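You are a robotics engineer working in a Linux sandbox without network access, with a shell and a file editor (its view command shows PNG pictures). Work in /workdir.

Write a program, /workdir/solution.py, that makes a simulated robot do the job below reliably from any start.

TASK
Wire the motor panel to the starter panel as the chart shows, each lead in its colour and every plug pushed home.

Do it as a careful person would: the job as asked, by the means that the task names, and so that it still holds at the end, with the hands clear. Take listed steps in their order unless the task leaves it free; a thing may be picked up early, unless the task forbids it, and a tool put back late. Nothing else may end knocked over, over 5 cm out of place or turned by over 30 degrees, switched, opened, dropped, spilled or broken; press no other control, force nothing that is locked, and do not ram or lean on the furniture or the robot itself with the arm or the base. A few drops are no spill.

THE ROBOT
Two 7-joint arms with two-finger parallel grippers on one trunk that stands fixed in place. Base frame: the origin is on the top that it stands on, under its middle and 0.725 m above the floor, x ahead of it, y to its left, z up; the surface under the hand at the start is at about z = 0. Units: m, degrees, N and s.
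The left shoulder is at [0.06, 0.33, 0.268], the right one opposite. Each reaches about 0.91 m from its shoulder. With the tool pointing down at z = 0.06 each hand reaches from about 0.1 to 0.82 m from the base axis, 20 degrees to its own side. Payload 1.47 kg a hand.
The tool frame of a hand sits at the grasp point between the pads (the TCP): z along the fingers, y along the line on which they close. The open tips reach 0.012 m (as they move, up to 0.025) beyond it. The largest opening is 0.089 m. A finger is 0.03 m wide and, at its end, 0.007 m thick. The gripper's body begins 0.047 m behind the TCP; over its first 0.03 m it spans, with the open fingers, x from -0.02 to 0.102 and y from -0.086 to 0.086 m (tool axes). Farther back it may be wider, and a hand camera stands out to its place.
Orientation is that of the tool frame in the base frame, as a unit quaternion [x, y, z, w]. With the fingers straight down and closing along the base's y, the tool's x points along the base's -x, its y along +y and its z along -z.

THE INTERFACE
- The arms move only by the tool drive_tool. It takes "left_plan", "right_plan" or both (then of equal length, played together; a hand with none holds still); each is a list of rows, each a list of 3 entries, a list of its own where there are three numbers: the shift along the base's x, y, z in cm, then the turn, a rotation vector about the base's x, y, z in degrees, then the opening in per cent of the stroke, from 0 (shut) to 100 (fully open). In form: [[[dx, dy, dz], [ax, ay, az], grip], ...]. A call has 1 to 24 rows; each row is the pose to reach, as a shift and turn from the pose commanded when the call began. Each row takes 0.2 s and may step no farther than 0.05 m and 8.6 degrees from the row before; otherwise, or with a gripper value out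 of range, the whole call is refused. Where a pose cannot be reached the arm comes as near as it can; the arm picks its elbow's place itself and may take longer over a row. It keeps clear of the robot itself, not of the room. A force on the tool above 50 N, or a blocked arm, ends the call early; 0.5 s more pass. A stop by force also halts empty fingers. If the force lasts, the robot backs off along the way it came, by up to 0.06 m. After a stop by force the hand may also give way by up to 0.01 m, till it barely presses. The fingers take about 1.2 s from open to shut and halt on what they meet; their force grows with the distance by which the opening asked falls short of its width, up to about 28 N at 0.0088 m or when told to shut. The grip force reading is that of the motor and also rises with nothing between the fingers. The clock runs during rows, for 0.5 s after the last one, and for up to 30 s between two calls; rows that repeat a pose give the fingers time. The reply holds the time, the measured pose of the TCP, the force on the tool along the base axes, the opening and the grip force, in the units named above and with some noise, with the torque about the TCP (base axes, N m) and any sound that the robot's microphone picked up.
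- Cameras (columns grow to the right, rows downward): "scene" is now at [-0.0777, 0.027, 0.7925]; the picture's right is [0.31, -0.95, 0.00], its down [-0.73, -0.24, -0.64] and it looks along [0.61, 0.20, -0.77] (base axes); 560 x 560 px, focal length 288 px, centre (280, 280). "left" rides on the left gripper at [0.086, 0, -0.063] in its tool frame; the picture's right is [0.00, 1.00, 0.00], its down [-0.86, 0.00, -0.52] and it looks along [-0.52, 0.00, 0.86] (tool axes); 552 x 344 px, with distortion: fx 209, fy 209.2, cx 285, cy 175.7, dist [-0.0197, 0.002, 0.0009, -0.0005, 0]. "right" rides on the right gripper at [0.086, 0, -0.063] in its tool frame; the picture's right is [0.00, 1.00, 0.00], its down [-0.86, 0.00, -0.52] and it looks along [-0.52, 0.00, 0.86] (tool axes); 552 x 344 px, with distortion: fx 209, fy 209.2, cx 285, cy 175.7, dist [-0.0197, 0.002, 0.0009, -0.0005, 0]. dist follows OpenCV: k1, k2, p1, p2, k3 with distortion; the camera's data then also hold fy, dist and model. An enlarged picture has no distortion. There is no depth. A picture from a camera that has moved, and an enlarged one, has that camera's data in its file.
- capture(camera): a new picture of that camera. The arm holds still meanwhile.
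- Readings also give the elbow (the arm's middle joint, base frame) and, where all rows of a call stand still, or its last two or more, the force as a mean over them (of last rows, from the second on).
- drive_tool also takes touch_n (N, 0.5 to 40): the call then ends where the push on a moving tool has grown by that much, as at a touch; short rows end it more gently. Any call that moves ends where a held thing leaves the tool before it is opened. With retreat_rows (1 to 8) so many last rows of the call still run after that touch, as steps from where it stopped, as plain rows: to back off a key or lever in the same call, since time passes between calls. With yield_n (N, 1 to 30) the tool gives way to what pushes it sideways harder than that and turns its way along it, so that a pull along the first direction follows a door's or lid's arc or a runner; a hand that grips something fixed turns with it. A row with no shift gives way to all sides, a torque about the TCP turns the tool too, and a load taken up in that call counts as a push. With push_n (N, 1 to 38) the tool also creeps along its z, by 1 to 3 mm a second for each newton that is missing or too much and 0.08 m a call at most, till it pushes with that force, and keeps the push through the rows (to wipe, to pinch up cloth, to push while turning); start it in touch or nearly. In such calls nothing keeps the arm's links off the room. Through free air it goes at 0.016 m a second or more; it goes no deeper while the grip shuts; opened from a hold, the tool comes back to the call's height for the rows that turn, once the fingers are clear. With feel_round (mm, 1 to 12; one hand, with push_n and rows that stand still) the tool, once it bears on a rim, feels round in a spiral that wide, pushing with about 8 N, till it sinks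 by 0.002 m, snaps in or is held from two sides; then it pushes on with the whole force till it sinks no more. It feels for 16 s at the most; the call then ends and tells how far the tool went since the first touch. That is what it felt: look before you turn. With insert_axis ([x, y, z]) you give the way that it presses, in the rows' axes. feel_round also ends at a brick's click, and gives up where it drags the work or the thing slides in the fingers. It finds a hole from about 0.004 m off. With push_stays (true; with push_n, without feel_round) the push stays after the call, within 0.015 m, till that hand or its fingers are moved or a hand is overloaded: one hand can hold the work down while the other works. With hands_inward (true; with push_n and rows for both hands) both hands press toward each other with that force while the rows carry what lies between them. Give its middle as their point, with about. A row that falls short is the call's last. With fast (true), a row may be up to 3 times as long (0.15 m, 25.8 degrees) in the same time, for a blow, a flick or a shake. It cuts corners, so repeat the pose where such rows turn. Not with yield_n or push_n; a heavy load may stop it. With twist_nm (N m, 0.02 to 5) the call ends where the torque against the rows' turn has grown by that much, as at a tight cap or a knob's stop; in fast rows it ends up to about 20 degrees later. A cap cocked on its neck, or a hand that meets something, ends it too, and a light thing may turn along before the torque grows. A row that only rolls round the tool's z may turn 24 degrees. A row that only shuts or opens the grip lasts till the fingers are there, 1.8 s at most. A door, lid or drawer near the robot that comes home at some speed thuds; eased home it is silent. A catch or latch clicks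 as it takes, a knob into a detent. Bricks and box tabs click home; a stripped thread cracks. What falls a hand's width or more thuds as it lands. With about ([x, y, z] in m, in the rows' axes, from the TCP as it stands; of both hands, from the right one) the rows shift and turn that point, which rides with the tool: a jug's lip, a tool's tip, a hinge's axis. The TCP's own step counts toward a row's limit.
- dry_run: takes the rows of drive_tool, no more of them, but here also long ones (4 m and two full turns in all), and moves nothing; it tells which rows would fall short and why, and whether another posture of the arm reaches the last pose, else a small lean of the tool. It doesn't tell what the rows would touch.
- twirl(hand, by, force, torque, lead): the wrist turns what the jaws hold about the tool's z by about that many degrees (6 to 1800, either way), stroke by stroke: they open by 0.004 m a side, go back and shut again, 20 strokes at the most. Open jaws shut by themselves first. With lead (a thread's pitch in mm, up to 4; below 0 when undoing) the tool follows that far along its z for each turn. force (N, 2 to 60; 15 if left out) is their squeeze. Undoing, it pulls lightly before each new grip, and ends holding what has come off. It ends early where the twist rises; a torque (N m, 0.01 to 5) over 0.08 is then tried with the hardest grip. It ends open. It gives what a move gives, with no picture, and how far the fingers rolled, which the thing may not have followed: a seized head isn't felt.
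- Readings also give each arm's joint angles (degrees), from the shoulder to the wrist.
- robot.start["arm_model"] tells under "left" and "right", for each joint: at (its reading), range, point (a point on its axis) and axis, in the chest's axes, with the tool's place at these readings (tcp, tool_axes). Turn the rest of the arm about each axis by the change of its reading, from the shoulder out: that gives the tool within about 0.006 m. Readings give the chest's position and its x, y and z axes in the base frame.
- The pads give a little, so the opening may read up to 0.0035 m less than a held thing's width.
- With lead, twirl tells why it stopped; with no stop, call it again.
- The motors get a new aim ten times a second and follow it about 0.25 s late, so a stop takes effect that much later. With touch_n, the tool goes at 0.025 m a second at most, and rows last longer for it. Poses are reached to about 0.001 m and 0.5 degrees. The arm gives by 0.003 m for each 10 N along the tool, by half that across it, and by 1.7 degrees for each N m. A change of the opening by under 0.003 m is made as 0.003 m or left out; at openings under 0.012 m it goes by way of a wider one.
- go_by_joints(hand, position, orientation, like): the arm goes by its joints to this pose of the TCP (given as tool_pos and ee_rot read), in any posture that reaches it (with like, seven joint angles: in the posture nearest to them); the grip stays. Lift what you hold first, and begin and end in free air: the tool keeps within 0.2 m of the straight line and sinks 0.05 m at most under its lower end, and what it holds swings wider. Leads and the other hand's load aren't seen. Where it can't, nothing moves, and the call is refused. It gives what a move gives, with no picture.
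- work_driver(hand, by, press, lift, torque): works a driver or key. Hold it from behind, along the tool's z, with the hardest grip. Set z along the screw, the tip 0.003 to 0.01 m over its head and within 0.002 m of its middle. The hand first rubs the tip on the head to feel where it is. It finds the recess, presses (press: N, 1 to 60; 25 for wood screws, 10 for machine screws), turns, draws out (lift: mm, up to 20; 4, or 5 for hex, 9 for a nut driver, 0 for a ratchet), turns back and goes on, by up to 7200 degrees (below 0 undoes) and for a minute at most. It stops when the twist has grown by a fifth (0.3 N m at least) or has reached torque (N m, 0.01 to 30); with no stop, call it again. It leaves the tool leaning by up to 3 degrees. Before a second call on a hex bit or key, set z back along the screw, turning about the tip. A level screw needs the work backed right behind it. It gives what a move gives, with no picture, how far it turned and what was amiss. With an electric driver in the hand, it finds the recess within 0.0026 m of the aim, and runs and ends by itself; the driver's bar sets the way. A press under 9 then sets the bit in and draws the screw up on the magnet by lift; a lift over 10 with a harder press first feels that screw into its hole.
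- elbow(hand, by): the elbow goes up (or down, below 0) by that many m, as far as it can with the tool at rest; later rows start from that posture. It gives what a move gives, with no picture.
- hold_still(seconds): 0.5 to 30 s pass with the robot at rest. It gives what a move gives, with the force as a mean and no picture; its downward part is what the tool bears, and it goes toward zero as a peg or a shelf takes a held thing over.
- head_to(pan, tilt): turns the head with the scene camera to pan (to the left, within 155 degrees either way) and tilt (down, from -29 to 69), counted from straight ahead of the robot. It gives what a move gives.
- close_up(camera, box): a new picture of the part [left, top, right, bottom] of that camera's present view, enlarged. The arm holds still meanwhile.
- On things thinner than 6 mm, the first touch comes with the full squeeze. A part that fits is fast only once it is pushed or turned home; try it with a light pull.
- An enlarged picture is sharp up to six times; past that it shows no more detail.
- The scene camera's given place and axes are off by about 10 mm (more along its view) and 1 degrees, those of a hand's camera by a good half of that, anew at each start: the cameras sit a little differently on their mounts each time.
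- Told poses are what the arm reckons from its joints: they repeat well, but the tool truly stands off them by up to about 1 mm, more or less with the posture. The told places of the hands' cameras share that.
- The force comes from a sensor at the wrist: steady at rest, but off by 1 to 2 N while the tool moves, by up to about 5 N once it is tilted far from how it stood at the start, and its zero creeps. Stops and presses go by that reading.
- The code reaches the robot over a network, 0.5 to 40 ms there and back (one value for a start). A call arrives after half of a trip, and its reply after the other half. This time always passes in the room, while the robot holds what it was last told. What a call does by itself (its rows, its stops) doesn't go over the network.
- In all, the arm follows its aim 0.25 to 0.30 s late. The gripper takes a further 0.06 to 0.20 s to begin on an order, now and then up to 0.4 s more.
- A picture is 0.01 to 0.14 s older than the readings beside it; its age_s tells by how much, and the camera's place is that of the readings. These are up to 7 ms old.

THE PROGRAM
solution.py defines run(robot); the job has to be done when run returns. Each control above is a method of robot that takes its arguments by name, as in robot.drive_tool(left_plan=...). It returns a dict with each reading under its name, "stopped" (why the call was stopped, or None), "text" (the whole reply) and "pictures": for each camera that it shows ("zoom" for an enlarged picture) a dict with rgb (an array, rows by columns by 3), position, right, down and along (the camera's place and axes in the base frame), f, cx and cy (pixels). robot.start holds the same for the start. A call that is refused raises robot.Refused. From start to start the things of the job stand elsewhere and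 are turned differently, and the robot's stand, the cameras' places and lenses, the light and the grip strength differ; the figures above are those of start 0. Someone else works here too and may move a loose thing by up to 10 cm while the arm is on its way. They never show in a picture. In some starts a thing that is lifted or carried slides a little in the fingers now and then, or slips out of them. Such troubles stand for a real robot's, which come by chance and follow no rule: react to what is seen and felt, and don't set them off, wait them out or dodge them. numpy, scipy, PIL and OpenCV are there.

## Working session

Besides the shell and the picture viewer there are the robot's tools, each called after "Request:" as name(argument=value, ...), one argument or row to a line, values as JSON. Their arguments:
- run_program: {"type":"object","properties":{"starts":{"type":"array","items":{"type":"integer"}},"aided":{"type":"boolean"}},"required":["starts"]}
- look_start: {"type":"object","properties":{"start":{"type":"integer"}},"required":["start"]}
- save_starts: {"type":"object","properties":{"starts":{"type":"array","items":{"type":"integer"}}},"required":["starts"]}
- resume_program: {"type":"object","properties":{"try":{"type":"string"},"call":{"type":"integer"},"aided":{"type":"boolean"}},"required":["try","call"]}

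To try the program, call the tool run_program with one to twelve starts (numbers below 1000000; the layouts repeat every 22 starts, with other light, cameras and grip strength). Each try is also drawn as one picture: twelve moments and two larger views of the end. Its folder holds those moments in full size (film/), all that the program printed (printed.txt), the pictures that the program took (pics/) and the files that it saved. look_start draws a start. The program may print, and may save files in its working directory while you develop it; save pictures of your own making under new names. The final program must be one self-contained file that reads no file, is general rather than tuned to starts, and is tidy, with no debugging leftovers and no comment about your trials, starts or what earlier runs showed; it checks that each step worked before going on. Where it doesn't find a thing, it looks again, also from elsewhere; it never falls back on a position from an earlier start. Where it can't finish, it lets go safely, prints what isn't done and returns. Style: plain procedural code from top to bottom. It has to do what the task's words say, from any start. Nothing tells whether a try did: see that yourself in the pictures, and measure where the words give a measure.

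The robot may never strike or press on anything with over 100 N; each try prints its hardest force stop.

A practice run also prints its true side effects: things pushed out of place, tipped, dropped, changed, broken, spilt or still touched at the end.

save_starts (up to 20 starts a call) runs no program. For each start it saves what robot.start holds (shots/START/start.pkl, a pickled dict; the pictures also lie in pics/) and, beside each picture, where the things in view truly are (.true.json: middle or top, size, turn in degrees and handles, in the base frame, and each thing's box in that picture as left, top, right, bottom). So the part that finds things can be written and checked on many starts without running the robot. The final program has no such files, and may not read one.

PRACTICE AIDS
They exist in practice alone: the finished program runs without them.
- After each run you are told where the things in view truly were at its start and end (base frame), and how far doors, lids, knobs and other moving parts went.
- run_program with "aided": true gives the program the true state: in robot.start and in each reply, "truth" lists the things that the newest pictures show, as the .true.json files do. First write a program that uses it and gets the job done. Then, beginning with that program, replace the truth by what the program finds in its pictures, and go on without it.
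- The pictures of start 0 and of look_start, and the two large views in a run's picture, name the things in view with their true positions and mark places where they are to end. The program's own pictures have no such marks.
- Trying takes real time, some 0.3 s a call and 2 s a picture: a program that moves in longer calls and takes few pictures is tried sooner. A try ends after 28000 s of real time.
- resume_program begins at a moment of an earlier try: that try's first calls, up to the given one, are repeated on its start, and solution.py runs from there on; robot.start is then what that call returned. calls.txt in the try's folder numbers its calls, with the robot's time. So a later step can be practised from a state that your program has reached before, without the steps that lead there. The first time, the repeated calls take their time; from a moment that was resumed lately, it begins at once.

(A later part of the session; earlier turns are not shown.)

```bash
cd /workdir; cat src/p3_leads.py src/p3z_chart.py src/p4_move.py src/p5_start.py
```

```text
# ---------------------------------------------------------------- leads on the table

def ramp(value, low, high):
    return np.clip((value - low) / (high - low), 0, 1)


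def panel_corners(panel, margin=0.0):
    along, out = panel_axes(panel)
    foot = panel[:3] * [1, 1, 0]
    return np.array([foot + a * (PANEL_HALF + margin) * along + b * out + c * UP for a in (-1, 1)
                     for b in (margin, -PANEL_DEPTH - margin) for c in (0, PANEL_TOP + margin)])


def colour_shares(ratio):
    """For colours given as ratios to a neutral ground's: how much each belongs to each of the leads' colours."""
    red, green, blue = np.moveaxis(ratio, -1, 0)
    hue = np.degrees(np.arctan2(np.sqrt(3) * (green - blue), 2 * red - green - blue))
    spread, light = np.ptp(ratio, axis=-1), np.log(ratio.mean(-1))
    fullness = spread / ratio.max(-1)
    vivid = ramp(spread, 0.25, 0.5)
    return {'red': vivid * ((hue > -25) & (hue <= 8)),
            'brown': ramp(spread, 0.13, 0.26) * ((hue > 8) & (hue <= 34)),
            'yellow': vivid * ((hue > 34) & (hue <= 80)),
            'green': ramp(spread, 0.2, 0.4) * ((hue > 80) & (hue <= 170)),
            'blue': vivid * ramp(fullness, 0.15, 0.25) * ((hue > -170) & (hue <= -100)),
            'grey': (1 - ramp(fullness, 0.18, 0.26)) * ramp(light + np.clip(blue - red, -0.1, 0.1), 0.17, 0.32),
            'black': (1 - ramp(spread, 0.13, 0.22)) * ramp(2 * np.clip(np.log(blue / red), 0, 0.1) - light, 0.2, 0.5)}


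def table_view(cam, panels, middle, half_x, half_y, step):
    """The level plane round a point seen from straight above, with a map of each lead colour; columns run along +x, rows along -y."""
    corner = np.add(middle, [-half_x, half_y, 0])
    points = grid(corner, np.array([step, 0, 0]), np.array([0, -step, 0]), int(2 * half_x / step), int(2 * half_y / step))
    rgb, seen = sample(cam, points)
    hidden = np.zeros(cam['rgb'].shape[:2], np.uint8)
    for panel in panels:
        cv2.fillConvexPoly(hidden, cv2.convexHull(project(cam, panel_corners(panel, 0.003)).astype(np.int32)), 1)
    seen &= (sample(cam, points, hidden)[0] == 0) & (np.linalg.norm((points - SHOULDER)[..., :2], axis=2) > 0.085)
    logs = np.log(cv2.GaussianBlur(rgb, (0, 0), 0.0005 / step) + 6)
    if seen.sum() < 500:
        seen[:] = False
        tint = np.zeros_like(logs)
    else:
        cast = logs - logs.mean(2, keepdims=True)
        bare = seen & (np.linalg.norm(cast - np.median(cast[seen], 0), axis=2) < 0.14)
        bare = cv2.erode(bare.astype(np.uint8), np.ones((3, 3), np.uint8)) > 0
        nearest = ndimage.distance_transform_edt(~bare, return_distances=False, return_indices=True)
        shrink = step / 0.002
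        small = cv2.resize(rgb[tuple(nearest)], None, fx=shrink, fy=shrink, interpolation=cv2.INTER_AREA)
        ground = cv2.GaussianBlur(cv2.medianBlur(small.astype(np.uint8), 31).astype(np.float32), (0, 0), 1.5)
        tint = logs - np.log(cv2.resize(ground, rgb.shape[1::-1], interpolation=cv2.INTER_LINEAR) + 6)
    maps = {name: (share * seen).astype(np.float32) for name, share in colour_shares(np.exp(tint)).items()}
    solid = sum(maps.values()) - maps['black'] * ramp(tint.mean(2), -0.9, -0.6)
    return {'corner': corner, 'step': step, 'from': cam['at'], 'rgb': rgb, 'light': tint.mean(2) * seen, 'seen': seen, 'maps': maps,
            'solid': np.minimum(solid, 1)}


def plug_axes(yaw):
    """Unit vectors toward a plug's pin and across it; at yaw 0 the pin points along -y."""
    return np.array([[np.sin(yaw), -np.cos(yaw), 0.0], [np.cos(yaw), np.sin(yaw), 0.0]])


def view_at(view, image, points):
    """An image of a table view, read at these points; zero outside it."""
    pixels = ((np.asarray(points)[..., :2] - view['corner'][:2]) * [1, -1] / view['step']).astype(np.float32)
    return cv2.remap(image.astype(np.float32, copy=False), pixels.reshape(-1, 1, 2), None, cv2.INTER_LINEAR).reshape(pixels.shape[:-1])


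def plug_parts():
    """The corners of a plug's cord, neck, body, pin and top face: along its axis, across it and upward."""
    turn = np.radians(np.arange(0, 360, 30))
    ring = np.c_[np.cos(turn), np.sin(turn)]
    square = np.array([(a * u, b * v) for u, v in ((1, 0.68), (0.68, 1)) for a in (-1, 1) for b in (-1, 1)]) * PLUG_WIDTH / 2
    return [np.array([(along, *point) for along, section in sections for point in section]) for sections in (
        ((PLUG_REAR - 0.018, 0.0022 * ring), (PLUG_REAR, 0.0022 * ring)),
        ((PLUG_REAR, 0.0043 * ring), (BODY_REAR, 0.0043 * ring)),
        ((BODY_REAR, 0.75 * square), (BODY_REAR + 0.002, square), (BODY_FRONT, square)),
        ((BODY_FRONT, 0.002 * ring), (PIN_TIP, 0.0018 * ring)),
        ((BODY_REAR + 0.002, square[5::2]), (BODY_FRONT, square[5::2])))]


def plug_picture(view, at, yaw, parts, shades):
    """How a plug would look in a table view if it lay there, with its parts in these shades."""
    half, eye = int(0.052 / view['step']), view['from'] - at
    axes = np.array([*plug_axes(yaw), UP])
    canvas = np.zeros((4 * half + 2, 4 * half + 2), np.float32)
    for n in (0, 1, 2, 3, 4) if eye @ axes[0] > 0 else (3, 2, 1, 0, 4):
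        corners = parts[n] @ axes
        flat = eye[:2] + (corners - eye)[:, :2] * eye[2] / (eye[2] - corners[:, 2:])
        pixels = 2 * (half + 0.25 + flat * [1, -1] / view['step'])
        cv2.fillConvexPoly(canvas, cv2.convexHull(np.int32(16 * pixels)), shades[n], shift=4)
    return cv2.resize(canvas, None, fx=0.5, fy=0.5, interpolation=cv2.INTER_AREA)


def detail(image, step):
    """An image without its grain and without its broad shading."""
    return cv2.GaussianBlur(image, (0, 0), 0.0007 / step) - cv2.GaussianBlur(image, (0, 0), 0.007 / step)


def has_cord(view, plug):
    """How clearly a cord runs on behind a plug."""
    rear = plug['at'] + PLUG_REAR * plug_axes(plug['yaw'])[0]
    rays = [rear - np.outer([0.018, 0.024, 0.03], plug_axes(plug['yaw'] + turn)[0]) for turn in np.linspace(-0.5, 0.5, 17)]
    return view_at(view, view['maps'][plug['colour']], np.array(rays)).mean(1).max()


def find_plugs(view, colour, yaws=EVERY_YAW):
    """The plugs of one colour in a table view, best first; a score near 1 is a full match."""
    maps, step, parts = view['maps'], view['step'], plug_parts()
    if colour == 'black':
        others = np.minimum(sum(maps[name] for name in COLOURS if name not in ('black', 'grey')), 1)
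        image, shades = np.clip(-view['light'], -0.5, 1) * (1 - others), (0.8, 0.6, 0.9, -0.5, 0.3)
    elif colour == 'grey':
        image, shades = maps[colour], (1, 1, 0.6, 0.8, 1)
    else:
        image, shades = maps[colour] - 0.5 * maps['grey'], (1, 1, 1, -0.4, 1)
    reach = int(0.018 / step)
    border = int(0.052 / step) + reach
    image = np.pad(detail(image.astype(np.float32), step), border)
    thick, plugs = cv2.GaussianBlur(maps[colour], (0, 0), 0.004 / step), []
    for _ in range(6):
        _, most, _, (column, row) = cv2.minMaxLoc(thick)
        if most < 0.45:
            break
        cv2.circle(thick, (column, row), int(0.014 / step), 0, -1)
        patch = image[row:row + 2 * border + 1, column:column + 2 * border + 1]
        spot = view['corner'] + np.array([column, -row, 0]) * step

        def match(yaw):
            picture = plug_picture(view, spot, np.radians(yaw), parts, shades)
            pattern = detail(picture, step)
            _, fit, _, place = cv2.minMaxLoc(cv2.matchTemplate(patch, pattern, cv2.TM_CCORR) / np.linalg.norm(pattern))
            return fit, yaw, place, pattern, picture

        coarse, sightings = max(map(match, yaws), key=lambda fit: fit[0])[1], []
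        for way in (coarse, coarse + 180) if yaws is EVERY_YAW else (coarse,):
            _, yaw, (left, top), pattern, picture = max(map(match, way + np.arange(-6, 7, 1.5)), key=lambda fit: fit[0])
            near = cv2.GaussianBlur(np.abs(picture), (0, 0), 0.002 / step) > 0.01
            seen = patch[top:top + len(pattern), left:left + len(pattern)][near]
            sightings.append({'colour': colour, 'at': spot + np.array([left - reach, reach - top, 0]) * step,
                              'yaw': (np.radians(yaw) + np.pi) % (2 * np.pi) - np.pi,
                              'score': seen @ unit(pattern[near]) / (np.linalg.norm(seen) + 1e-6)})
        plugs.append(max(sightings, key=lambda plug: plug['score'] + 0.2 * has_cord(view, plug)))
    return distinct(plugs)


def distinct(plugs):
    """The plugs, best first, without second sightings of the same one."""
    kept = []
    for plug in sorted(plugs, key=lambda plug: -plug['score']):
        if not any((np.abs(plug_axes(other['yaw']) @ (plug['at'] - other['at'])) < [0.04, 0.011]).all() for other in kept):
            kept.append(plug)
    return kept


def views_at(views, images, points):
    """Images of several table views, each point read in the nearest view that shows it."""
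    nearness = [view_at(view, view['seen'], points) / np.linalg.norm(points - view['from'], axis=-1) for view in views]
    return np.choose(np.argmax(nearness, 0), [view_at(view, image, points) for view, image in zip(views, images)])


def follow_cord(views, plug):
    """Points along a plug's cord to a little beyond its middle, the cord's heading at each, and how clearly it shows there."""
    ridges = [np.minimum(detail(view['maps'][plug['colour']], view['step']), 0.6) / 0.6 for view in views]
    turns = np.radians([-24, -15, -8, -3, 0, 3, 8, 15, 24])
    paths = np.array([[plug['at'] + PLUG_REAR * plug_axes(plug['yaw'])[0]]])
    headings, merit = np.array([[plug['yaw'] + np.pi / 2]]), np.zeros(1)
    for _ in range(HALF_CORD + 7):
        heading = (headings[:, -1:] + turns).ravel()
        parent = np.arange(len(heading)) // len(turns)
        step = CORD_STEP * np.c_[np.cos(heading), np.sin(heading), 0 * heading]
        ahead = paths[parent, -1] + step
        merit = (merit[:, None] - 2 * turns ** 2).ravel() + views_at(views, ridges, np.array([ahead, ahead - step / 2])).mean(0)
        order = np.argsort(-merit)
        cells = np.round(np.c_[ahead[:, :2] / 0.0015, heading / 0.1])[order]
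        kept = order[np.sort(np.unique(cells, axis=0, return_index=True)[1])[:200]]
        paths = np.concatenate([paths[parent[kept]], ahead[kept, None]], 1)
        headings, merit = np.c_[headings[parent[kept]], heading[kept]], merit[kept]
    return {'cord': paths[0], 'headings': headings[0], 'shows': np.clip(views_at(views, ridges, paths[0]), 0, 1)}


def lies_under(views, plug, other):
    """Whether the cord of another lead's plug runs over this plug's cord."""
    own, top = (ndimage.zoom(each['cord'][:HALF_CORD + 2], (4, 1), order=1) for each in (plug, other))
    crossing = own[np.linalg.norm(own[:, None] - top, axis=2).min(1) < 0.002]
    if len(crossing) == 0:
        return False
    below, above = (views_at(views, [view['maps'][each['colour']] for view in views], crossing) for each in (plug, other))
    return bool(np.any(above - below > 0.4))


# ---------------------------------------------------------------- the chart

def find_bars(cam):
    """The chart's seven colour bars from top to bottom, each as the pixels of its left and right end; or None."""
    smooth = cv2.GaussianBlur(cam['rgb'], (0, 0), 0.6)
    ink = (smooth / (cv2.morphologyEx(smooth, cv2.MORPH_CLOSE, np.ones((41, 1), np.uint8)) + 1.0)).min(2)
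    up = unit(cam['axes'][:2] @ UP)
    right = np.array([-up[1], up[0]])
    for level in (0.82, 0.86, 0.78, 0.9, 0.74):
        bars = []
        for outline in cv2.findContours((ink < level).astype(np.uint8), cv2.RETR_LIST, cv2.CHAIN_APPROX_NONE)[0]:
            hull = cv2.convexHull(outline)
            thick, long = sorted(cv2.minAreaRect(hull)[1])
            if long > 60 and 5 < long / max(thick, 1) < 20 and cv2.contourArea(outline) > 0.7 * thick * long:
                points = outline[:, 0].astype(float)
                line = cv2.fitLine(points.astype(np.float32), cv2.DIST_L2, 0, 0.01, 0.01).ravel()
                way = line[:2] * np.sign(line[:2] @ right)
                offsets = points - line[2:]
                reach = offsets[np.abs(offsets @ [-way[1], way[0]]) < 1.5] @ way
                bars.append(line[2:] + np.outer([reach.min(), reach.max()], way))
        bars = np.reshape(sorted(bars, key=lambda bar: -bar.mean(0) @ up), (-1, 2, 2))
        for bar in bars:
            length = np.linalg.norm(bar[1] - bar[0])
            stack = bars[(np.abs((bars - bar) @ right) < 0.2 * length).all(1) & (np.abs((bars - bar) @ up) < 0.7 * length).all(1)]
            if len(stack) == 7 and np.diff(stack.mean(1) @ up).std() < 0.025 * length:
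                return stack
    return None


def glyph(patch):
    """The print in a patch, cut to its bounds and brought to a standard size, for comparing by dot product."""
    dark = np.clip(1 - patch.max(2) / np.percentile(patch.max(2), 80), 0, 1)
    count, labels, stats, _ = cv2.connectedComponentsWithStats((dark > 0.5 * dark.max()).astype(np.uint8))
    tall = [k for k in range(1, count) if 0.3 < stats[k, cv2.CC_STAT_HEIGHT] / len(dark) < 0.97]
    left, top, width, height = cv2.boundingRect(np.isin(labels, tall).astype(np.uint8))
    if not tall:
        return np.zeros(40 * 24)
    shape = cv2.GaussianBlur(cv2.resize(dark[top:top + height, left:left + width], (40, 24), interpolation=cv2.INTER_AREA), (0, 0), 1.2)
    return unit(shape.ravel() - shape.mean())


def socket_labels(cam, panel):
    """The labels printed above a panel's sockets."""
    along, step = panel_axes(panel)[0], 0.0004
    return [glyph(sample(cam, grid(socket + 0.0165 * along + 0.0375 * UP, -step * along, -step * UP, 83, 66))[0])
            for socket in panel_sockets(panel)]


def read_chart(cam, labels):
    """For each colour the numbers of its two sockets (0 to 6 on one panel, 7 to 13 on the other); None if unclear."""
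    bars = find_bars(cam)
    if bars is None:
        return None
    flat = np.array([[(200, 30 + 60 * row), (600, 30 + 60 * row)] for row in range(7)], float)
    sheet = cv2.warpPerspective(cam['rgb'].astype(np.float32), cv2.findHomography(bars.reshape(-1, 2), flat.reshape(-1, 2))[0],
                                (800, 420), borderMode=cv2.BORDER_REPLICATE)
    inks, printed = [], []
    for row in sheet.reshape(7, 60, 800, 3):
        inks.append(np.median(row[22:38, 210:260], (0, 1)) / (np.median(row[:, 184:194], (0, 1)) + 1))
        printed += [glyph(row[:, 60:192]), glyph(row[:, 608:740])]
    likeness = np.array(printed) @ np.transpose(labels)
    cells, sockets = linear_sum_assignment(-likeness)
    pairs = np.sort(sockets.reshape(7, 2))
    unlike = np.linalg.norm(np.array(inks)[:, None] - list(INKS.values()), axis=2)
    rows, colours = linear_sum_assignment(unlike)
    if unlike[rows, colours].max() > 0.4 or likeness[cells, sockets].min() < 0.6 or (pairs // 7 != [0, 1]).any():
        return None
    return {COLOURS[colour]: tuple(pair.tolist()) for colour, pair in zip(colours, pairs)}


# ---------------------------------------------------------------- moving the left hand

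def attitude(angles):
    """The tool pointing down with its camera toward +y, leant toward -y (pitch) and +x (roll), then turned (yaw)."""
    yaw, pitch, roll = angles
    return Rot.from_euler('xyz', [-pitch, -roll, yaw], degrees=True) * Rot.from_matrix([[0, 1, 0], [1, 0, 0], [0, 0, -1]])


def tool_at(job):
    return np.array(job['now']['left_tool_pos'])


def force_on_tool(job):
    return np.array(job['now']['left_contact_force'])


def note(job, reply):
    """Keeps a call's readings and the sounds that came with them."""
    job['now'] = reply
    job['sounds'] |= {sound for sound in ('snap', 'pop') if sound in str(reply.get('heard'))}
    trace(job)


def heard(job, sound):
    """Whether a sound has come since it was last asked about."""
    came = sound in job['sounds']
    job['sounds'].discard(sound)
    return came


def drive(job, rows, **options):
    """Plays rows on the left arm; tells whether they ran to their end."""
    note(job, job['robot'].drive_tool(left_plan=rows, **options))
    return not job['now']['stopped']


def nudge(job, shift, count, **options):
    """Shifts the commanded pose a little and holds it for so many rows."""
    return drive(job, [[(100 * np.array(shift)).tolist(), [0, 0, 0], job['opening']]] * count, **options)


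def set_opening(job, opening):
    job['opening'] = opening
    nudge(job, (0, 0, 0), 1)


def rows_to(job, points, angles, shares):
    """Rows for these shares of the way to the last point; points before it bend the way toward them."""
    back, rows = Rot.from_quat(job['now']['left_ee_rot']).inv(), []
    for share in shares:
        shifts = np.vstack([tool_at(job), points]) - tool_at(job)
        while len(shifts) > 1:
            shifts = shifts[:-1] + share * np.diff(shifts, axis=0)
        turn = attitude(job['angles'] + share * np.subtract(angles, job['angles'])) * back
        rows.append([(100 * shifts[0]).tolist(), turn.as_rotvec(degrees=True).tolist(), job['opening']])
    return rows


def read_angles(job, yaw_near):
    """The tool's yaw, pitch and roll, with the yaw counted within half a turn of the given one."""
    turn = Rot.from_quat(job['now']['left_ee_rot']) * attitude((0, 0, 0)).inv()
    pitch, roll, yaw = turn.as_euler('xyz', degrees=True) * [-1, -1, 1]
    return np.array([yaw_near + (yaw - yaw_near + 180) % 360 - 180, pitch, roll])


def move(job, position, angles=None, opening=None, **options):
    """Moves the tool in a straight line; tells whether it arrived."""
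    angles = job['angles'] if angles is None else np.array(angles, float)
    job['opening'] = job['opening'] if opening is None else opening
    share = 0
    while share < 1:
        job['angles'] = read_angles(job, job['angles'][0])
        count = int(max(np.linalg.norm(position - tool_at(job)) / 0.04, np.abs(angles - job['angles']).sum() / 7.5)) + 1
        shares = np.arange(1, min(count, 22) + 1) / count
        share, aim = shares[-1], job['angles'] + shares[-1] * (angles - job['angles'])
        arrived = drive(job, rows_to(job, position, angles, shares), **options)
        job['angles'] = read_angles(job, (aim[0] + job['angles'][0]) / 2)
        if not arrived or np.abs(job['angles'] - aim).max() > 4:
            return False
    job['angles'] = angles
    return np.linalg.norm(tool_at(job) - position) < 0.005


def glide(job, points, angles):
    """Moves the tool along a curve so gently that a hanging lead does not swing; tells whether it arrived."""
    job['angles'] = read_angles(job, job['angles'][0])
    rows = rows_to(job, points, angles, (1 - np.cos(np.linspace(0, np.pi, 25)[1:])) / 2)
    steps = np.linalg.norm(np.diff([row[:2] for row in rows], axis=0), axis=2).max(0)
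    if steps[0] > 4.9 or steps[1] > 8.4:
        return move(job, points[-1], angles)
    arrived = drive(job, rows)
    job['angles'] = read_angles(job, (angles[0] + job['angles'][0]) / 2)
    return arrived and np.linalg.norm(tool_at(job) - points[-1]) < 0.02


def go_by_joints(job, position, angles):
    """Takes the empty hand to a pose with the arm in its usual posture."""
    try:
        note(job, job['robot'].go_by_joints(hand='left', position=list(position), orientation=attitude(angles).as_quat().tolist(),
                                            like=POSTURE))
        job['angles'] = np.array(angles, float)
    except job['robot'].Refused as refusal:
        log('! refused', refusal)


def look(job, box=None):
    """A picture of the left hand's camera, whole or a part of it enlarged."""
    if box is None:
        return job['robot'].capture(camera='left')['pictures']['left']
    return job['robot'].close_up(camera='left', box=list(box))['pictures']['zoom']


def aim_camera(job, target, angles, distance, below):
    """Moves the camera to where it sees a point from that far, so many degrees below the picture's middle."""
    slant = np.radians(31 + below)
    seen_at = CAMERA_IN_TOOL + distance * np.array([-np.sin(slant), 0, np.cos(slant)])
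    return move(job, target - attitude(angles).apply(seen_at), angles)


def in_reach(position, turn):
    """Whether the wrist is neither too near the shoulder nor too far from it, with the tool in this pose."""
    axis = turn.apply(UP)
    arm = position - 0.247 * axis - SHOULDER
    return 0.156 < np.linalg.norm(arm - 0.076 * unit(arm - (arm @ axis) * axis)) < 0.64


def least_lean(position, yaw=0, pitch=0):
    """The angles that reach a point with the tool leaning least toward +x."""
    choices = [(yaw, pitch + lean * np.sin(np.radians(yaw)), lean * np.cos(np.radians(yaw))) for lean in range(0, 60, 5)]
    return next((angles for angles in choices if in_reach(position + [0.01, 0, 0.01], attitude(angles))), choices[-1])


def reach_to(job, position, yaw):
    """Moves the tool to a point, as upright as the arm allows; tells whether it arrived."""
    return move(job, position, least_lean(position, yaw))


# ---------------------------------------------------------------- getting ready

def park_right_hand(robot):
    shift = np.array([0.48, -0.14, 0.48]) - robot.start['right_tool_pos']
    count = min(int(np.linalg.norm(shift) / 0.04) + 1, 24)
    robot.drive_tool(right_plan=[[(100 * shift * k / count).tolist(), [0, 0, 0], OPEN] for k in range(1, count + 1)])


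def find_panels(job):
    """Looks for the two rows of sockets; tells whether they were found."""
    go_by_joints(job, [0.5, 0.21, 0.25], (0, 35, 0))
    for x, y, pitch, distance in ((0.5, 0.07, 35, 0.32), (0.5, 0.07, 45, 0.29), (0.44, 0.1, 35, 0.36), (0.56, 0.04, 35, 0.36)):
        aim_camera(job, np.array([x, y, SOCKET_Z]), (0, pitch, 0), distance, -15)
        rows = find_socket_rows(camera(look(job), job['mount']))
        if len(rows) == 2:
            job['panels'] = [np.r_[row[3], np.arctan2(*(row[6] - row[0])[1::-1]), np.linalg.norm(row[6] - row[0]) / 6] for row in rows]
            return True
    return False


def measure_panels(job):
    """Measures the sockets' places from several sides and takes the pictures of their labels."""
    pics, fronts = [], {}
    for extra in (0, 0.03):
        for n, yaw, pitch, below in ((0, 0, 50, -20), (0, -28, 30, -10), (0, 0, 5, 8), (1, 0, 5, 8), (1, 28, 30, -10), (1, 0, 50, -20)):
            aim_camera(job, job['panels'][n][:3], (yaw, pitch, 0), 0.22 + extra, below)
            pics.append(look(job))
            if pitch == 50:
                fronts[n] = look(job, (145, 20, 425, 196))
        job['mount'], job['panels'], count, error = calibrate(pics, job['panels'], job['mount'])
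        log(job['mount'].tolist(), [p.tolist() for p in job['panels']], count, error)
        if count >= 35 and error < 0.25:
            job['sockets'] = np.vstack([panel_sockets(panel) for panel in job['panels']])
            job['labels'] = [label for n in (0, 1) for label in socket_labels(camera(fronts[n], job['mount']), job['panels'][n])]
            return True
    return False


def read_wiring(job):
    """Reads the chart behind the panels, and works out the line that each cord will take once it is wired."""
    for shift, pitch, box in (((0, 0, 0), 59, (135, 45, 445, 240)), ((0.05, 0.04, 0), 62, (105, 25, 465, 250)),
                              ((-0.05, 0.06, 0.03), 55, (85, 10, 485, 260)), ((0, 0.1, 0), 65, (45, 0, 525, 300))):
        move(job, job['panels'][1][:3] + [-0.01, 0.075, 0.27] + shift, (0, pitch, 0))
        job['wiring'] = read_chart(camera(look(job, box), job['mount']), job['labels'])
        if job['wiring']:
            job['arcs'] = {colour: cord_arc(*job['sockets'][list(pair)]) for colour, pair in job['wiring'].items()}
            return True
    return False


def cord_arc(first, second):
    """The outline, seen from above and in mm, of a lead that hangs between two sockets."""
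    half, turn = (second - first) / 2, np.linspace(0, np.pi, 20)[:, None]
    bulge = (0.042 + np.sin(turn) * (0.245 - 1.03 * np.linalg.norm(half))) * unit(np.cross(UP, half))
    return np.float32(1000 * np.vstack([second, first + half + np.cos(turn) * half + bulge, first])[:, :2])
```

```bash
cd /workdir; cat src/p6_plan.py src/p7_work.py; cat dev_trace.py; cat build.sh
```

```text
# ---------------------------------------------------------------- what lies where

def empty_sockets(job, colour):
    return [n for n in job['wiring'][colour] if n not in job['seated']]


def open_leads(job):
    return [colour for colour in COLOURS if empty_sockets(job, colour)]


def look_down(job, place, pitch, box):
    """The hand's camera, taken to this place and looking down."""
    angles = least_lean(place - attitude((0, pitch, 10)).apply(CAMERA_IN_TOOL), 0, pitch)
    position = place - attitude(angles).apply(CAMERA_IN_TOOL)
    if abs(job['now']['left_joint angles'][2]) > 60 or not move(job, position, angles, OPEN):
        log('! posture', job['now']['left_joint angles'][2])
        free = np.array([np.clip(tool_at(job)[0], 0.4, 0.6), 0.25, 0.33])
        move(job, free, opening=OPEN)
        go_by_joints(job, free, (0, 0, 0))
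        move(job, position, angles)
    return camera(look(job, box), job['mount'])


def view_table(job, x, out, z):
    """A view of the table from above x, so far out from the panels and so high."""
    y = job['sockets'][:, 1].mean() + out
    cam = look_down(job, np.array([x, y, z]), -16, (105, 0, 465, 224))
    middle = [x + z * cam['axes'][2, 0] / 2, y - 0.01, PLUG_Z]
    return table_view(cam, job['panels'], middle, 0.6 * z, 0.53 * z, 0.0026 * z)


def in_socket(job, view, plug):
    """Whether a plug in a table view is one that sits in a socket, and is only seen against the table."""
    eye = view['from']
    behind = eye + (job['sockets'][list(job['wiring'][plug['colour']])] + [0, 0.025, 0] - eye) * eye[2] / (eye[2] - SOCKET_Z)
    return in_footprint(behind, plug['at'], 0, 0.08, 0.034)


def survey(job, colours, places, at_least):
    """Looks at the table from these places till the loose plugs of these leads are found; returns the views and the plugs."""
    views, found = [], {colour: [] for colour in colours}
    for place in places:
        views.append(view_table(job, *place))
        for colour in colours:
            seen = [plug for plug in find_plugs(views[-1], colour) if plug['score'] > 0.5 and not in_socket(job, views[-1], plug)]
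            found[colour] = distinct(found[colour] + seen)[:len(empty_sockets(job, colour))]
        if len(views) >= at_least and all(plugs and plugs[0]['score'] > 0.7 for plugs in found.values()):
            break
    plugs = [dict(plug, **follow_cord(views, plug)) for plugs in found.values() for plug in plugs]
    return views, [plug for plug in plugs if plug['shows'][:HALF_CORD].mean() > 0.35 or plug['score'] > 0.8]


# ---------------------------------------------------------------- what to do next

def grip_point(plug):
    return plug['at'] - GRIP_BACK * plug_axes(plug['yaw'])[0]


def handedness(plug):
    """A cord keeps its bend: 1 if it turns left on its way from this plug, -1 if it turns right."""
    return 1 if plug['headings'][HALF_CORD] > plug['headings'][0] else -1


def outline(plugs):
    """Points along these plugs and their halves of the cords."""
    lines = [[plug['at'] + np.outer(np.linspace(PLUG_REAR, PIN_TIP, 9), plug_axes(plug['yaw'])[0]), plug['cord'][:HALF_CORD + 1]]
             for plug in plugs]
    return np.vstack([[[9, 9, 0]], *(part for line in lines for part in line)])


def in_footprint(points, middle, yaw, length, width):
    """Whether any of these points lies in a box round a point of the table."""
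    return bool((np.abs((points - middle) @ plug_axes(yaw).T) < [length / 2, width / 2]).all(1).any())


def room(job, point):
    """How far a point lies outside the arcs of the wired leads."""
    arcs = [arc for colour, arc in job['arcs'].items() if not empty_sockets(job, colour)]
    return min((-cv2.pointPolygonTest(arc, (1000 * point[:2]).tolist(), True) / 1000 for arc in arcs), default=1)


def clutter(views, plug):
    """How much lies where the fingers come down beside a plug."""
    sides = np.outer([-1, 1], np.linspace(0.0105, 0.02, 6)).ravel()
    points = grip_point(plug) + np.array(list(product(np.linspace(-0.016, 0.016, 17), sides))) @ plug_axes(plug['yaw'])
    return views_at(views, [view['solid'] for view in views], points).mean()


def hits_panel(panel, points):
    along, out = ((points - panel[:3]) @ np.transpose(panel_axes(panel))).T
    return np.any((np.abs(along) < PANEL_HALF + 0.004) & (out < 0.004) & (out > -PANEL_DEPTH - 0.004) & (points[:, 2] < PANEL_TOP + 0.004))


def grip_pose(job, point, yaw, pitches=(0,)):
    """The hand's place and angles with its fingertips on a point of the table; None if the arm or the panels do not allow it."""
    hand = [*product(np.linspace(-0.03, 0.04, 5), np.linspace(-0.066, 0.066, 7), (-0.047, -0.085)),
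            *product((0.07, 0.102), (-0.025, 0.025), (-0.047,)), *product((-0.02, 0.02), (-0.03, 0.03), (0,)),
            *((0.056 * np.cos(turn), 0.056 * np.sin(turn), -0.079) for turn in np.radians(range(0, 360, 10)))]
    for pitch in pitches:
        angles = ((np.degrees(yaw) + 265) % 360 - 265, pitch, 0)
        turn = attitude(angles)
        position = point * [1, 1, 0] - turn.apply([0.011 * np.sign(pitch), 0, FINGER_TIP])
        body = position + turn.apply(hand)
        if (all(in_reach(position - back * turn.apply(UP), turn) for back in (0, 0.12)) and body[:, 2].min() > 0.006
                and not any(hits_panel(panel, body) for panel in job['panels'])):
            return position, angles
    return None


def common_trouble(job, point):
    """What counts against a grip at a point: wired cords close by, and grips that failed there."""
    return 12 * ramp(ROOM - room(job, point), 0, 0.02) + 3 * sum(np.linalg.norm(point - miss) < 0.012 for miss in job['misses'])


def plug_trouble(job, views, plugs, plug):
    """How hard a plug is to take: 0 if it lies free."""
    point = grip_point(plug)
    if grip_pose(job, point, plug['yaw']) is None:
        return 50
    crowded = any(in_footprint(outline([other])[1:8], point, plug['yaw'], 0.04, 0.049) for other in plugs if other is not plug)
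    return common_trouble(job, point) + 10 * clutter(views, plug) + 10 * crowded + 12 * ramp(-plug['score'], -0.74, -0.62)


def pinches(job, plugs, plug):
    """Places near the middle of a plug's cord where it could be pinched, each with how hard that is."""
    others = outline([other for other in plugs if other['colour'] != plug['colour']])
    for n in range(HALF_CORD - 4, HALF_CORD + 4):
        point, heading = plug['cord'][n], plug['headings'][n:n + 2].mean()
        yaw = heading + handedness(plug) * np.pi / 2
        pose = grip_pose(job, point, yaw, sorted(range(-50, 51, 5), key=abs))
        if pose and plug['shows'][n - 1:n + 2].mean() > 0.4:
            crowded = 8 * in_footprint(others, point, yaw, 0.036, 0.022) + 2 * in_footprint(others, point, yaw, 0.04, 0.038)
            bend = np.degrees(abs(plug['headings'][n + 4] - plug['headings'][n - 3]))
            off_middle = 0.2 * abs(n - HALF_CORD) + 8 * ramp(-bend, -100, -20)
            yield (common_trouble(job, point) + crowded + off_middle + abs(pose[1][1]) / 20,
                   {'point': point, 'pose': pose, 'outward': unit(point - plug['at'])})


def landing_place(job, plugs, colour, spans, best):
    """The cost and the place in the free strip for a lead's hanging end, one of these spans short of its starter socket."""
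    others, choices = outline([other for other in plugs if other['colour'] != colour]), []
    for span in spans:
        spot = job['sockets'][job['wiring'][colour][1]] * [1, 1, 0] + [-span, STRIP, PLUG_Z]
        if job['sockets'][0, 0] + 0.06 < spot[0] < job['sockets'][13, 0] - 0.17:
            crowded = ramp(0.065 - np.linalg.norm(others - spot - [GRIP_BACK, 0, 0], axis=1).min(), 0, 0.05)
            tried = sum(np.linalg.norm(spot - miss) < 0.015 for miss in job['misses'])
            choices.append((4 * crowded + 10 * abs(span - best) + tried, spot))
    return min(choices, key=lambda choice: choice[0])


def ways_forward(job, views, plugs, colour):
    """The steps that would advance a lead, each with its cost."""
    own, empty = [plug for plug in plugs if plug['colour'] == colour], empty_sockets(job, colour)
    starter = job['wiring'][colour][1]
    cost, landing = landing_place(job, plugs, colour, np.arange(0.13, 0.245, 0.01), 0.21)
    if len(empty) == 1:
        seated, = set(job['wiring'][colour]) - set(empty)
        missed_by = own[0]['at'][1] - landing[1] if own and own[0]['score'] > 0.7 else 0.05
        again = (6 + 2 * job['unplugged'].count(colour),
                 {'unplug': seated, 'colour': colour, 'socket': starter, 'landing': landing, 'missed by': missed_by})
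        return [(plug_trouble(job, views, plugs, plug), {'plug': plug, 'colour': colour, 'socket': empty[0]}) for plug in own] + [again]
    under = any(lies_under(views, plug, other) for plug in own for other in plugs if other['colour'] != colour)
    spot_cost, spot = landing_place(job, plugs, colour, np.arange(-0.05, 0.45, 0.01), 0.21)
    ways = []
    for plug in own:
        base = 3.5 * under + 3 * abs(plug['at'][0] - job['sockets'][4, 0])
        ways.append((base + plug_trouble(job, views, plugs, plug) + cost,
                     {'plug': plug, 'colour': colour, 'socket': starter, 'landing': landing}))
        buried = min(room(job, each['at']) for each in own) < 0.02
        ways += [(base + 3 + max(cost, spot_cost) + trouble, dict(pinch, colour=colour, landing=spot, buried=buried))
                 for trouble, pinch in pinches(job, plugs, plug)]
    return ways


def next_step(job):
    """Looks at the table and chooses what to do, finishing a begun lead first; None if nothing can be done."""
    near, far = job['sockets'][[0, 13], 0]
    begun = [colour for colour in open_leads(job) if len(empty_sockets(job, colour)) == 1 and job['unplugged'].count(colour) < 4][:1]
    wide = sorted([(near + 0.01, 0.166, 0.47), (far - 0.07, 0.166, 0.47)], key=lambda place: abs(place[0] - tool_at(job)[0]))
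    close = [((near + far) / 2, 0.17, 0.33), (far + 0.01, 0.13, 0.32), (near - 0.06, 0.08, 0.33)]
    searches = [(open_leads(job), wide + close, 2, 10), (open_leads(job), close + wide, 5, 20)]
    if begun:
        searches.insert(0, (begun, [(job['sockets'][job['wiring'][begun[0]][1], 0] - 0.18, 0.17, 0.36)], 1, 1.5))
    for colours, places, at_least, limit in searches:
        views, plugs = survey(job, colours, places, at_least)
        ways = [way for colour in begun or colours for way in ways_forward(job, views, plugs, colour)]
        log('survey', len(views), *('\n      %s %s yaw %.0f s%.2f/%.2f t%.1f' % (p['colour'], p['at'][:2].round(3), np.degrees(p['yaw']), p['score'], p['shows'][:HALF_CORD].mean(), plug_trouble(job, views, plugs, p)) for p in plugs))
        log('   plan', [(round(c, 1), 'UN' if 'unplug' in s else s['colour'].upper() if 'plug' in s else s['colour']) for c, s in sorted(ways, key=lambda w: w[0])][:14])
        cost, step = min(ways, key=lambda way: way[0], default=(np.inf, None))
        if cost < limit:
            return step
    return None


# ---------------------------------------------------------------- handling leads

def holds_plug(job):
    return 0.0105 < job['now']['left_gripper_width'] < 0.0138


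def holds_anything(job):
    return job['opening'] == SHUT and job['now']['left_gripper_width'] > 0.0012


def let_go(job):
    """Opens the fingers a little and draws the hand up."""
    set_opening(job, AJAR)
    move(job, tool_at(job) - 0.025 * attitude(job['angles']).apply(UP), touch_n=8)
    reach_to(job, np.r_[tool_at(job)[:2], max(CARRY_Z, tool_at(job)[2])], job['angles'][0])


def come_down(job, position, angles):
    """Brings the hand down along its fingers to a pose, or till it touches; tells whether it got near."""
    axis = attitude(angles).apply(UP)
    guarded = 0.07 if room(job, position) < ROOM else 0.024
    if move(job, position - 0.072 * axis, angles) and (guarded > 0.05 or move(job, position - guarded * axis)):
        move(job, position, touch_n=4)
    return np.linalg.norm(tool_at(job) - position) < 0.008


def take_plug(job, plug):
    """Looks closely at a plug and grips it; tells whether it is held. Notes how deep in the fingers it sits."""
    position, angles = grip_pose(job, grip_point(plug), plug['yaw'])
    if not move(job, position + attitude(angles).apply([-0.02, 0, FINGER_TIP - CARRY_Z]), angles, AJAR):
        return False
    view = table_view(camera(look(job, (170, 48, 400, 192)), job['mount']), job['panels'], plug['at'], 0.065, 0.065, 0.0006)
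    near = [seen for seen in find_plugs(view, plug['colour'], np.degrees(plug['yaw']) + np.arange(-20, 21, 10))
            if np.linalg.norm(seen['at'] - plug['at']) < 0.015]
    log('   near', [(p['at'][:2].round(4), round(np.degrees(p['yaw'])), round(p['score'], 2), round(clutter([view], p), 2)) for p in near])
    if not near or near[0]['score'] < 0.62:
        return False
    angles = np.add(angles, [np.degrees(np.arcsin(np.sin(near[0]['yaw'] - plug['yaw']))), 0, 0])
    heights = (0.005, 0.007) if clutter([view], near[0]) > 0.03 else (0.0018, 0.006)
    for approach, height in zip((come_down, move), heights):
        if not approach(job, np.r_[grip_point(near[0])[:2], FINGER_TIP + height], angles):
            break
        set_opening(job, SHUT)
        if holds_plug(job):
            job['depth'] = tool_at(job)[2] - PLUG_Z
            return True
        set_opening(job, AJAR)
    let_go(job)
    return False


def take_cord(job, pinch):
    """Pinches a cord that lies on the table or hangs just over its edge; tells whether it is held."""
    position, angles = pinch['pose']
    axis = attitude(angles).apply(UP)
    if move(job, position - 0.14 * axis, angles, NARROW) and come_down(job, position - 0.001 * UP, angles):
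        if not job['now']['stopped']:
            move(job, position - 0.012 * UP, touch_n=3)
        set_opening(job, SHUT)
        if holds_anything(job) and job['now']['left_gripper_width'] < 0.006:
            return True
    let_go(job)
    return False


def lift_lead(job, hang, yaw, over):
    """Lifts the held lead till it hangs free, carries it over a point of the table and lets it stop swinging."""
    (x, y, _), first_yaw = tool_at(job), job['angles'][0]
    taut = np.array([x, y, hang - 0.12])
    clear = np.array([min(x, job['sockets'][13, 0]), min(y, over[1]), hang + 0.075])
    there = np.r_[over[:2], clear[2]]
    if not (reach_to(job, np.r_[x, y, max(0.11, tool_at(job)[2])], first_yaw) and reach_to(job, taut, first_yaw)
            and glide(job, [taut + 0.1 * UP, clear], least_lean(clear, first_yaw)) and holds_anything(job)
            and glide(job, [there], least_lean(there, yaw)) and holds_anything(job)):
        return False
    look(job, (165, 0, 405, 150))
    note(job, job['robot'].hold_still(seconds=16))
    look(job, (165, 0, 405, 150))
    return holds_anything(job)


def put_down(job, place, yaw):
    """Sets what is held down on the table at this place and lets go."""
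    if holds_anything(job):
        reach_to(job, np.r_[tool_at(job)[:2], max(CARRY_Z, tool_at(job)[2])], job['angles'][0])
        reach_to(job, np.r_[place[:2], CARRY_Z], yaw)
        come_down(job, np.r_[place[:2], FINGER_TIP + 0.007], job['angles'])
    let_go(job)


def fetch(job, step):
    """Draws a lead out by the middle of its cord and lays it in the free strip, where its plugs can be taken."""
    job['misses'].append(step['point'])
    if not take_cord(job, step):
        return
    move(job, np.r_[tool_at(job)[:2], max(tool_at(job)[2], FINGER_TIP) + 0.012])
    if step['buried']:
        pull = np.clip((step['landing'][1] + 0.12 - tool_at(job)[1]) / max(step['outward'][1], 0.1), 0, 0.11)
        reach_to(job, tool_at(job) + pull * step['outward'], job['angles'][0])
    over = step['landing'] * [1, 1, 0] - [0, 0.015, 0]
    end = over + [0.215, 0, 0.036]
    if lift_lead(job, HANG_BY_CORD, -180, over):
        glide(job, [over + 0.21 * UP, end + [-0.07, 0, 0.164], end + 0.084 * UP, end + 0.014 * UP], least_lean(end + 0.064 * UP, -180))
        move(job, end, touch_n=4)
        let_go(job)
    else:
        put_down(job, end, job['angles'][0])


# ---------------------------------------------------------------- plugging in

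def way_out(job, socket):
    return panel_axes(job['panels'][socket // 7])[1]


def socket_pose(job, socket, out):
    """The hand's place and angles that hold a plug in line with a socket, the fingers so far out from the panel."""
    return job['sockets'][socket] + out * way_out(job, socket) + job['depth'] * UP, (np.degrees(job['panels'][socket // 7][3]), 0, 0)


def grip_at_socket(job, socket, out):
    """Shuts the fingers so far in front of a socket, coming from above unless they are at it; tells whether they hold anything."""
    job['depth'] = FINGER_TIP + 0.0018 - PLUG_Z
    position, angles = socket_pose(job, socket, out)
    if job['opening'] == SHUT:
        set_opening(job, AJAR)
        move(job, position, angles, touch_n=8)
    elif not (move(job, np.r_[position[:2], CARRY_Z], angles, AJAR) and come_down(job, position, angles)):
        return False
    set_opening(job, SHUT)
    return holds_anything(job)


def find_hole(job, socket):
    """Feels for a socket's hole with the held plug's pin, and sets the hand straight again; tells whether the pin is in."""
    out = way_out(job, socket)
    before, angles = socket_pose(job, socket, BEFORE_SOCKET)
    for width in (4, 9):
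        if not (move(job, before, angles, touch_n=8) and holds_plug(job)):
            break
        look(job, (205, 215, 365, 315))
        nudge(job, (0, 0, 0), 3, push_n=12, insert_axis=(-out).tolist(), feel_round=width)
        if 'snap' in job['sounds']:
            return True
        if 'sank' in str(job['now']['stopped']) and -out @ job['now'].get('the left tool went since the first touch', out) > 0.0053:
            pin = np.array([-GRIP_BACK - BODY_FRONT - 0.008, 0, job['depth']])
            move(job, tool_at(job) + Rot.from_quat(job['now']['left_ee_rot']).apply(pin) - attitude(angles).apply(pin), angles)
            return True
        log('! no hole')
        move(job, tool_at(job) + 0.025 * out, angles)
    return False


def push(job, socket):
    """Pushes along a socket's axis, harder step by step, then eases off; tells whether the plug has snapped home.

    The arm bends aside under a push, which would jam the pin, so each step shifts the hand to take off the side load."""
    out, slant, aside = way_out(job, socket), np.zeros(3), np.zeros(3)
    for force in PUSHES:
        if 'snap' in job['sounds'] or not nudge(job, GIVE * force * slant, 5, push_n=force, insert_axis=(-out).tolist()):
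            break
        aside += GIVE * force * slant
        slant = (force_on_tool(job) - (force_on_tool(job) @ out) * out) / force
    nudge(job, 1.5 * GIVE * force_on_tool(job) - aside, 2)
    for _ in range(3):
        if np.linalg.norm(force_on_tool(job)) > 3:
            nudge(job, GIVE * force_on_tool(job), 2)
    return heard(job, 'snap')


def pull_out(job, socket, out):
    """Grips the plug in a socket and draws it out; tells whether it is held."""
    if not (grip_at_socket(job, socket, out) and holds_plug(job)):
        let_go(job)
        return False
    move(job, tool_at(job) + 0.03 * way_out(job, socket))
    if heard(job, 'pop') or holds_plug(job):
        job['seated'].discard(socket)
    return holds_plug(job)


def insert(job, socket):
    """Puts the held plug into a socket and lets go once it has snapped home; tells whether it has."""
    heard(job, 'snap')
    above, angles = socket_pose(job, socket, BEFORE_SOCKET + 0.006)
    move(job, above + 0.02 * UP, angles)
    for _ in range(2):
        if not find_hole(job, socket):
            break
        if push(job, socket) or (log('! by neck') or grip_at_socket(job, socket, BY_NECK) and push(job, socket)):
            job['seated'].add(socket)
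            let_go(job)
            return True
        log('! pull out')
        if not pull_out(job, socket, HALF_HOME):
            break
    return False


def wire(job, step):
    """Takes a plug, from the table or out of a socket, and plugs it in; a first plug's lead is laid out on the way."""
    socket, colour = step['socket'], step['colour']
    if 'unplug' in step:
        job['unplugged'].append(colour)
        job['hangs'][colour][1] += np.clip(0.6 * step['missed by'], -0.03, 0.03)
        if not pull_out(job, step['unplug'], HOME):
            check_socket(job, step['unplug'])
            return
        move(job, tool_at(job) + [0, 0.05, 0.08])
    elif take_plug(job, step['plug']):
        job['hangs'][colour][0] = -0.02 * handedness(step['plug'])
    else:
        job['misses'].append(grip_point(step['plug']))
        return
    front, angles = socket_pose(job, socket, BEFORE_SOCKET + 0.016)
    front[2] = CARRY_Z
    if 'landing' in step:
        job['misses'].append(step['landing'])
        over = step['landing'] * [1, 1, 0] - job['hangs'][colour]
        bend = over + [0.22 + job['hangs'][colour][0], 0, 0.26]
        fallback = (step['landing'] + [0.22, -0.02, 0], 55)
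        log('! lay', 15, handedness(step['plug']) if 'plug' in step else 0, job['hangs'][colour][:2].round(3))
        arrived = (lift_lead(job, HANG_BY_PLUG, 15, over) and glide(job, [over + 0.38 * UP, bend], least_lean(bend, 15))
                   and move(job, front, angles))
    else:
        fallback = (grip_point(step['plug']), job['angles'][0])
        arrived = move(job, np.r_[tool_at(job)[:2], CARRY_Z]) and move(job, front, angles)
    if not (arrived and holds_plug(job) and insert(job, socket)):
        log('! not inserted')
        put_down(job, *fallback)


def check_socket(job, socket):
    """Feels whether a socket still has its plug, and pushes that plug home again."""
    log('! check', socket)
    if grip_at_socket(job, socket, HALF_HOME) and holds_plug(job):
        push(job, socket)
    elif job['opening'] == SHUT and not holds_anything(job):
        job['seated'].discard(socket)
    let_go(job)


def run(robot):
    job = {'robot': robot, 'now': robot.start, 'opening': OPEN, 'angles': np.zeros(3), 'mount': np.zeros(6), 'sounds': set(),
           'seated': set(), 'misses': [], 'unplugged': [], 'hangs': {colour: np.array([0, 0.07, 0]) for colour in COLOURS}}
    if not restore(job):
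        park_right_hand(robot)
        if not (find_panels(job) and measure_panels(job) and read_wiring(job)):
            print('Nothing is wired: the panels or the chart could not be made out.')
            return
    for _ in range(STEPS):
        keep(job)
        step = next_step(job) if open_leads(job) else None
        if step is None:
            break
        log('STEP', {k: (v['colour'], v['at'][:2].round(3), round(np.degrees(v['yaw']))) if k == 'plug' else v[1][:2] if k == 'pose' else v[:2].round(3) if isinstance(v, np.ndarray) else v for k, v in step.items() if k != 'outward' and (k != 'colour' or 'plug' not in step)})
        (wire if 'socket' in step else fetch)(job, step)
        if heard(job, 'pop'):
            for socket in sorted(job['seated']):
                check_socket(job, socket)
    keep(job)
    reach_to(job, np.r_[tool_at(job)[0], 0.2, 0.3], 0)
    print('Not wired: ' + ', '.join(open_leads(job)) + '.' if open_leads(job) else 'All seven leads are wired.')
    print('seated', len(job['seated']), job['now']['clock'])


import os, pickle
STEPS = int(open('/workdir/steps.txt').read())


def log(*a):
    open('log.txt', 'a').write(' '.join(str(x) for x in a) + '\n')


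def trace(job):
    r = job['now']
    extra = [l[:130] for l in r['text'].split('\n') if not l.startswith(('left_', 'right_', 'chest', 'head pan', 'clock', 'left joints', 'right joints', 'hardest', 'stops so'))]
    log('      ', r['clock'], r['left_tool_pos'], np.round(read_angles(job, job['angles'][0])), 'F', r['left_contact_force'], 'w', r['left_gripper_width'], extra or '', 'J', [round(a) for a in r.get('left_joint angles', [])])


def keep(job):
    pickle.dump({k: v for k, v in job.items() if k not in ('robot', 'now')}, open('job_%07.1f.pkl' % job['now']['clock'], 'wb'))


def restore(job):
    if job['now']['clock'] < 5:
        return False
    import glob
    run = open('/workdir/resume.txt').read().strip()
    f = min(glob.glob(f'/workdir/runs/{run}/job_*.pkl'), key=lambda f: abs(float(f[-11:-4]) - job['now']['clock']))
    job.update(pickle.load(open(f, 'rb')))
    log('restored', f)
    return True


np.set_printoptions(precision=4, suppress=True, linewidth=170, legacy='1.25')
#!/bin/bash
cd /workdir; cat src/p*.py dev_trace.py > solution.py; python -m pyflakes solution.py 2>/dev/null; python -c "import ast;ast.parse(open('/workdir/solution.py').read())"; wc -l solution.py
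```

```bash
cd /workdir; for s in 26 28 37 38 39 40 43 31; do echo "== $s"; grep -n -i "thud\|left the tool" runs/023_start$s/log.txt | cut -c1-230; done; cat runs/023_start29/log.txt | cut -c1-260 | tail -8; cat runs/023_start35/log.txt | cut -c1-260 | tail -8; ls runs/023_start29/pics
```

```text
== 26
273:       447.1 [0.5228, 0.2852, 0.3445] [-180.   -0.   -0.] F [0.0, -0.1, -0.1] w 0.0216 ['heard: thud, thud, thud'] J [-1, -3, 6, 101, 1, 82, -84]
== 28
296:       501.3 [0.6858, 0.1744, 0.3887] [  0. -16.  15.] F [-1.0, -0.3, 0.5] w 0.0889 ['heard: thud, thud'] J [30, 34, -17, 50, -10, 89, 109]
== 37
752:       1379.2 [0.5479, 0.2505, 0.3296] [ 0.  0. -0.] F [0.7, -0.1, 0.1] w 0.0888 ['heard: thud, thud, thud, thud'] J [45, 4, -37, 97, 2, 80, 98]
== 38
338:       594.5 [0.3545, 0.2858, 0.345] [-180.    0.   -0.] F [-0.9, -0.5, -0.4] w 0.0206 ['heard: thud, thud, thud'] J [46, -40, -25, 129, -16, 89, -63]
463:       869.9 [0.7255, 0.2852, 0.0613] [-180.   -0.   -0.] F [-0.4, -0.7, 0.0] w 0.0213 ['heard: thud, thud'] J [9, 50, -7, 72, 6, 59, -89]
== 39
517:       928.5 [0.7442, 0.2847, 0.0614] [-180.    0.   -0.] F [0.2, 0.3, -0.2] w 0.0209 ['heard: thud, thud, thud'] J [5, 54, -1, 64, 1, 62, -87]
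== 40
361:       631.6 [0.3296, 0.2845, 0.3458] [-180.   -0.   -0.] F [0.0, 0.5, 0.0] w 0.0209 ['heard: thud, thud'] J [95, -71, -38, 127, -40, 113, -27]
== 43
423:       747.0 [0.4217, 0.2839, 0.3452] [-180.   -0.    0.] F [0.0, 0.3, 0.3] w 0.0216 ['heard: thud, thud'] J [20, -22, -10, 119, -4, 83, -79]
== 31
       15.0 [0.632, 0.1368, 0.1526] [-0.  5. -0.] F [-0.2, -0.3, 0.3] w 0.0888  J [-3, 31, 25, 91, -9, 59, 113]
       17.1 [0.6012, 0.1327, 0.1766] [28. 30.  0.] F [0.0, -0.2, -0.1] w 0.0888  J [-17, 14, 34, 119, 27, 31, 112]
       19.1 [0.6316, 0.1642, 0.1824] [ 0. 50. -0.] F [-0.5, -0.2, -0.4] w 0.0888  J [-35, 34, 43, 100, 34, 56, 73]
[0.00026216063517901187, 0.004443964157618378, -0.00044409924691128926, 0.00373006125554524, -0.001825311725876078, 0.005164152861215987] [[0.3676203362133832, 0.07474489413851486, 0.048890897449637094, -0.0025619123025550894, 0.034124622330212316], [0.6324611
       25.7 [0.6226, 0.1486, 0.3184] [-0. 59. -0.] F [0.5, -0.1, 0.1] w 0.0888  J [-40, 26, 48, 95, 43, 69, 77]
       26.9 [0.6726, 0.189, 0.3197] [-0. 62. -0.] F [-0.2, -0.1, 0.5] w 0.0888  J [-38, 38, 47, 80, 37, 74, 80]
       28.1 [0.5724, 0.2091, 0.348] [ 0. 55.  0.] F [0.0, -0.3, 0.0] w 0.0888  J [-53, 12, 50, 102, 47, 79, 74]
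       29.2 [0.6227, 0.2483, 0.3201] [-1. 65. -0.] F [0.4, -0.4, 0.1] w 0.0888  J [-49, 31, 46, 90, 44, 80, 71]
       12.9 [0.6313, 0.1311, 0.1521] [-0.  5. -0.] F [0.3, 0.2, 0.3] w 0.0888  J [-2, 31, 24, 91, -8, 59, 113]
       15.1 [0.5986, 0.1269, 0.1773] [28. 30.  0.] F [0.5, 1.2, 0.7] w 0.0888  J [-18, 14, 36, 120, 27, 30, 112]
       17.1 [0.6307, 0.1583, 0.182] [ 0. 50. -0.] F [-0.1, 1.9, 1.4] w 0.0888  J [-33, 33, 41, 101, 36, 55, 72]
[-0.006264820146743259, 0.0004594404805835455, -0.0077551405601575035, -0.0011992344800648767, -0.0008293275594647209, -0.00917004451386333] [[0.3677628970123902, 0.07521245067982263, 0.049688210257886244, -0.0012617331537606664, 0.03406724438438231], [0.63179
       22.6 [0.6213, 0.1494, 0.3197] [ 0. 59.  0.] F [-0.2, 2.1, 1.0] w 0.0888  J [-40, 25, 48, 95, 44, 69, 77]
       23.7 [0.6717, 0.1893, 0.3195] [-1. 62. -0.] F [-0.1, 2.3, 1.2] w 0.0888  J [-36, 38, 44, 79, 38, 75, 80]
       25.2 [0.5719, 0.2109, 0.3494] [ 1. 55.  0.] F [0.0, 2.4, 1.4] w 0.0888  J [-50, 11, 46, 101, 48, 80, 73]
       26.4 [0.6218, 0.2498, 0.3197] [-0. 65. -0.] F [0.3, 2.5, 1.1] w 0.0888  J [-49, 30, 46, 91, 44, 80, 71]
000_left.json
000_left.png
000_right.json
000_right.png
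000_scene.json
000_scene.png
005_left.json
005_left.png
007_left.json
007_left.png
008_zoom.json
008_zoom.png
010_left.json
010_left.png
013_left.json
013_left.png
015_left.json
015_left.png
017_left.json
017_left.png
020_left.json
020_left.png
021_zoom.json
021_zoom.png
024_zoom.json
024_zoom.png
026_zoom.json
026_zoom.png
028_zoom.json
028_zoom.png
030_zoom.json
030_zoom.png
```

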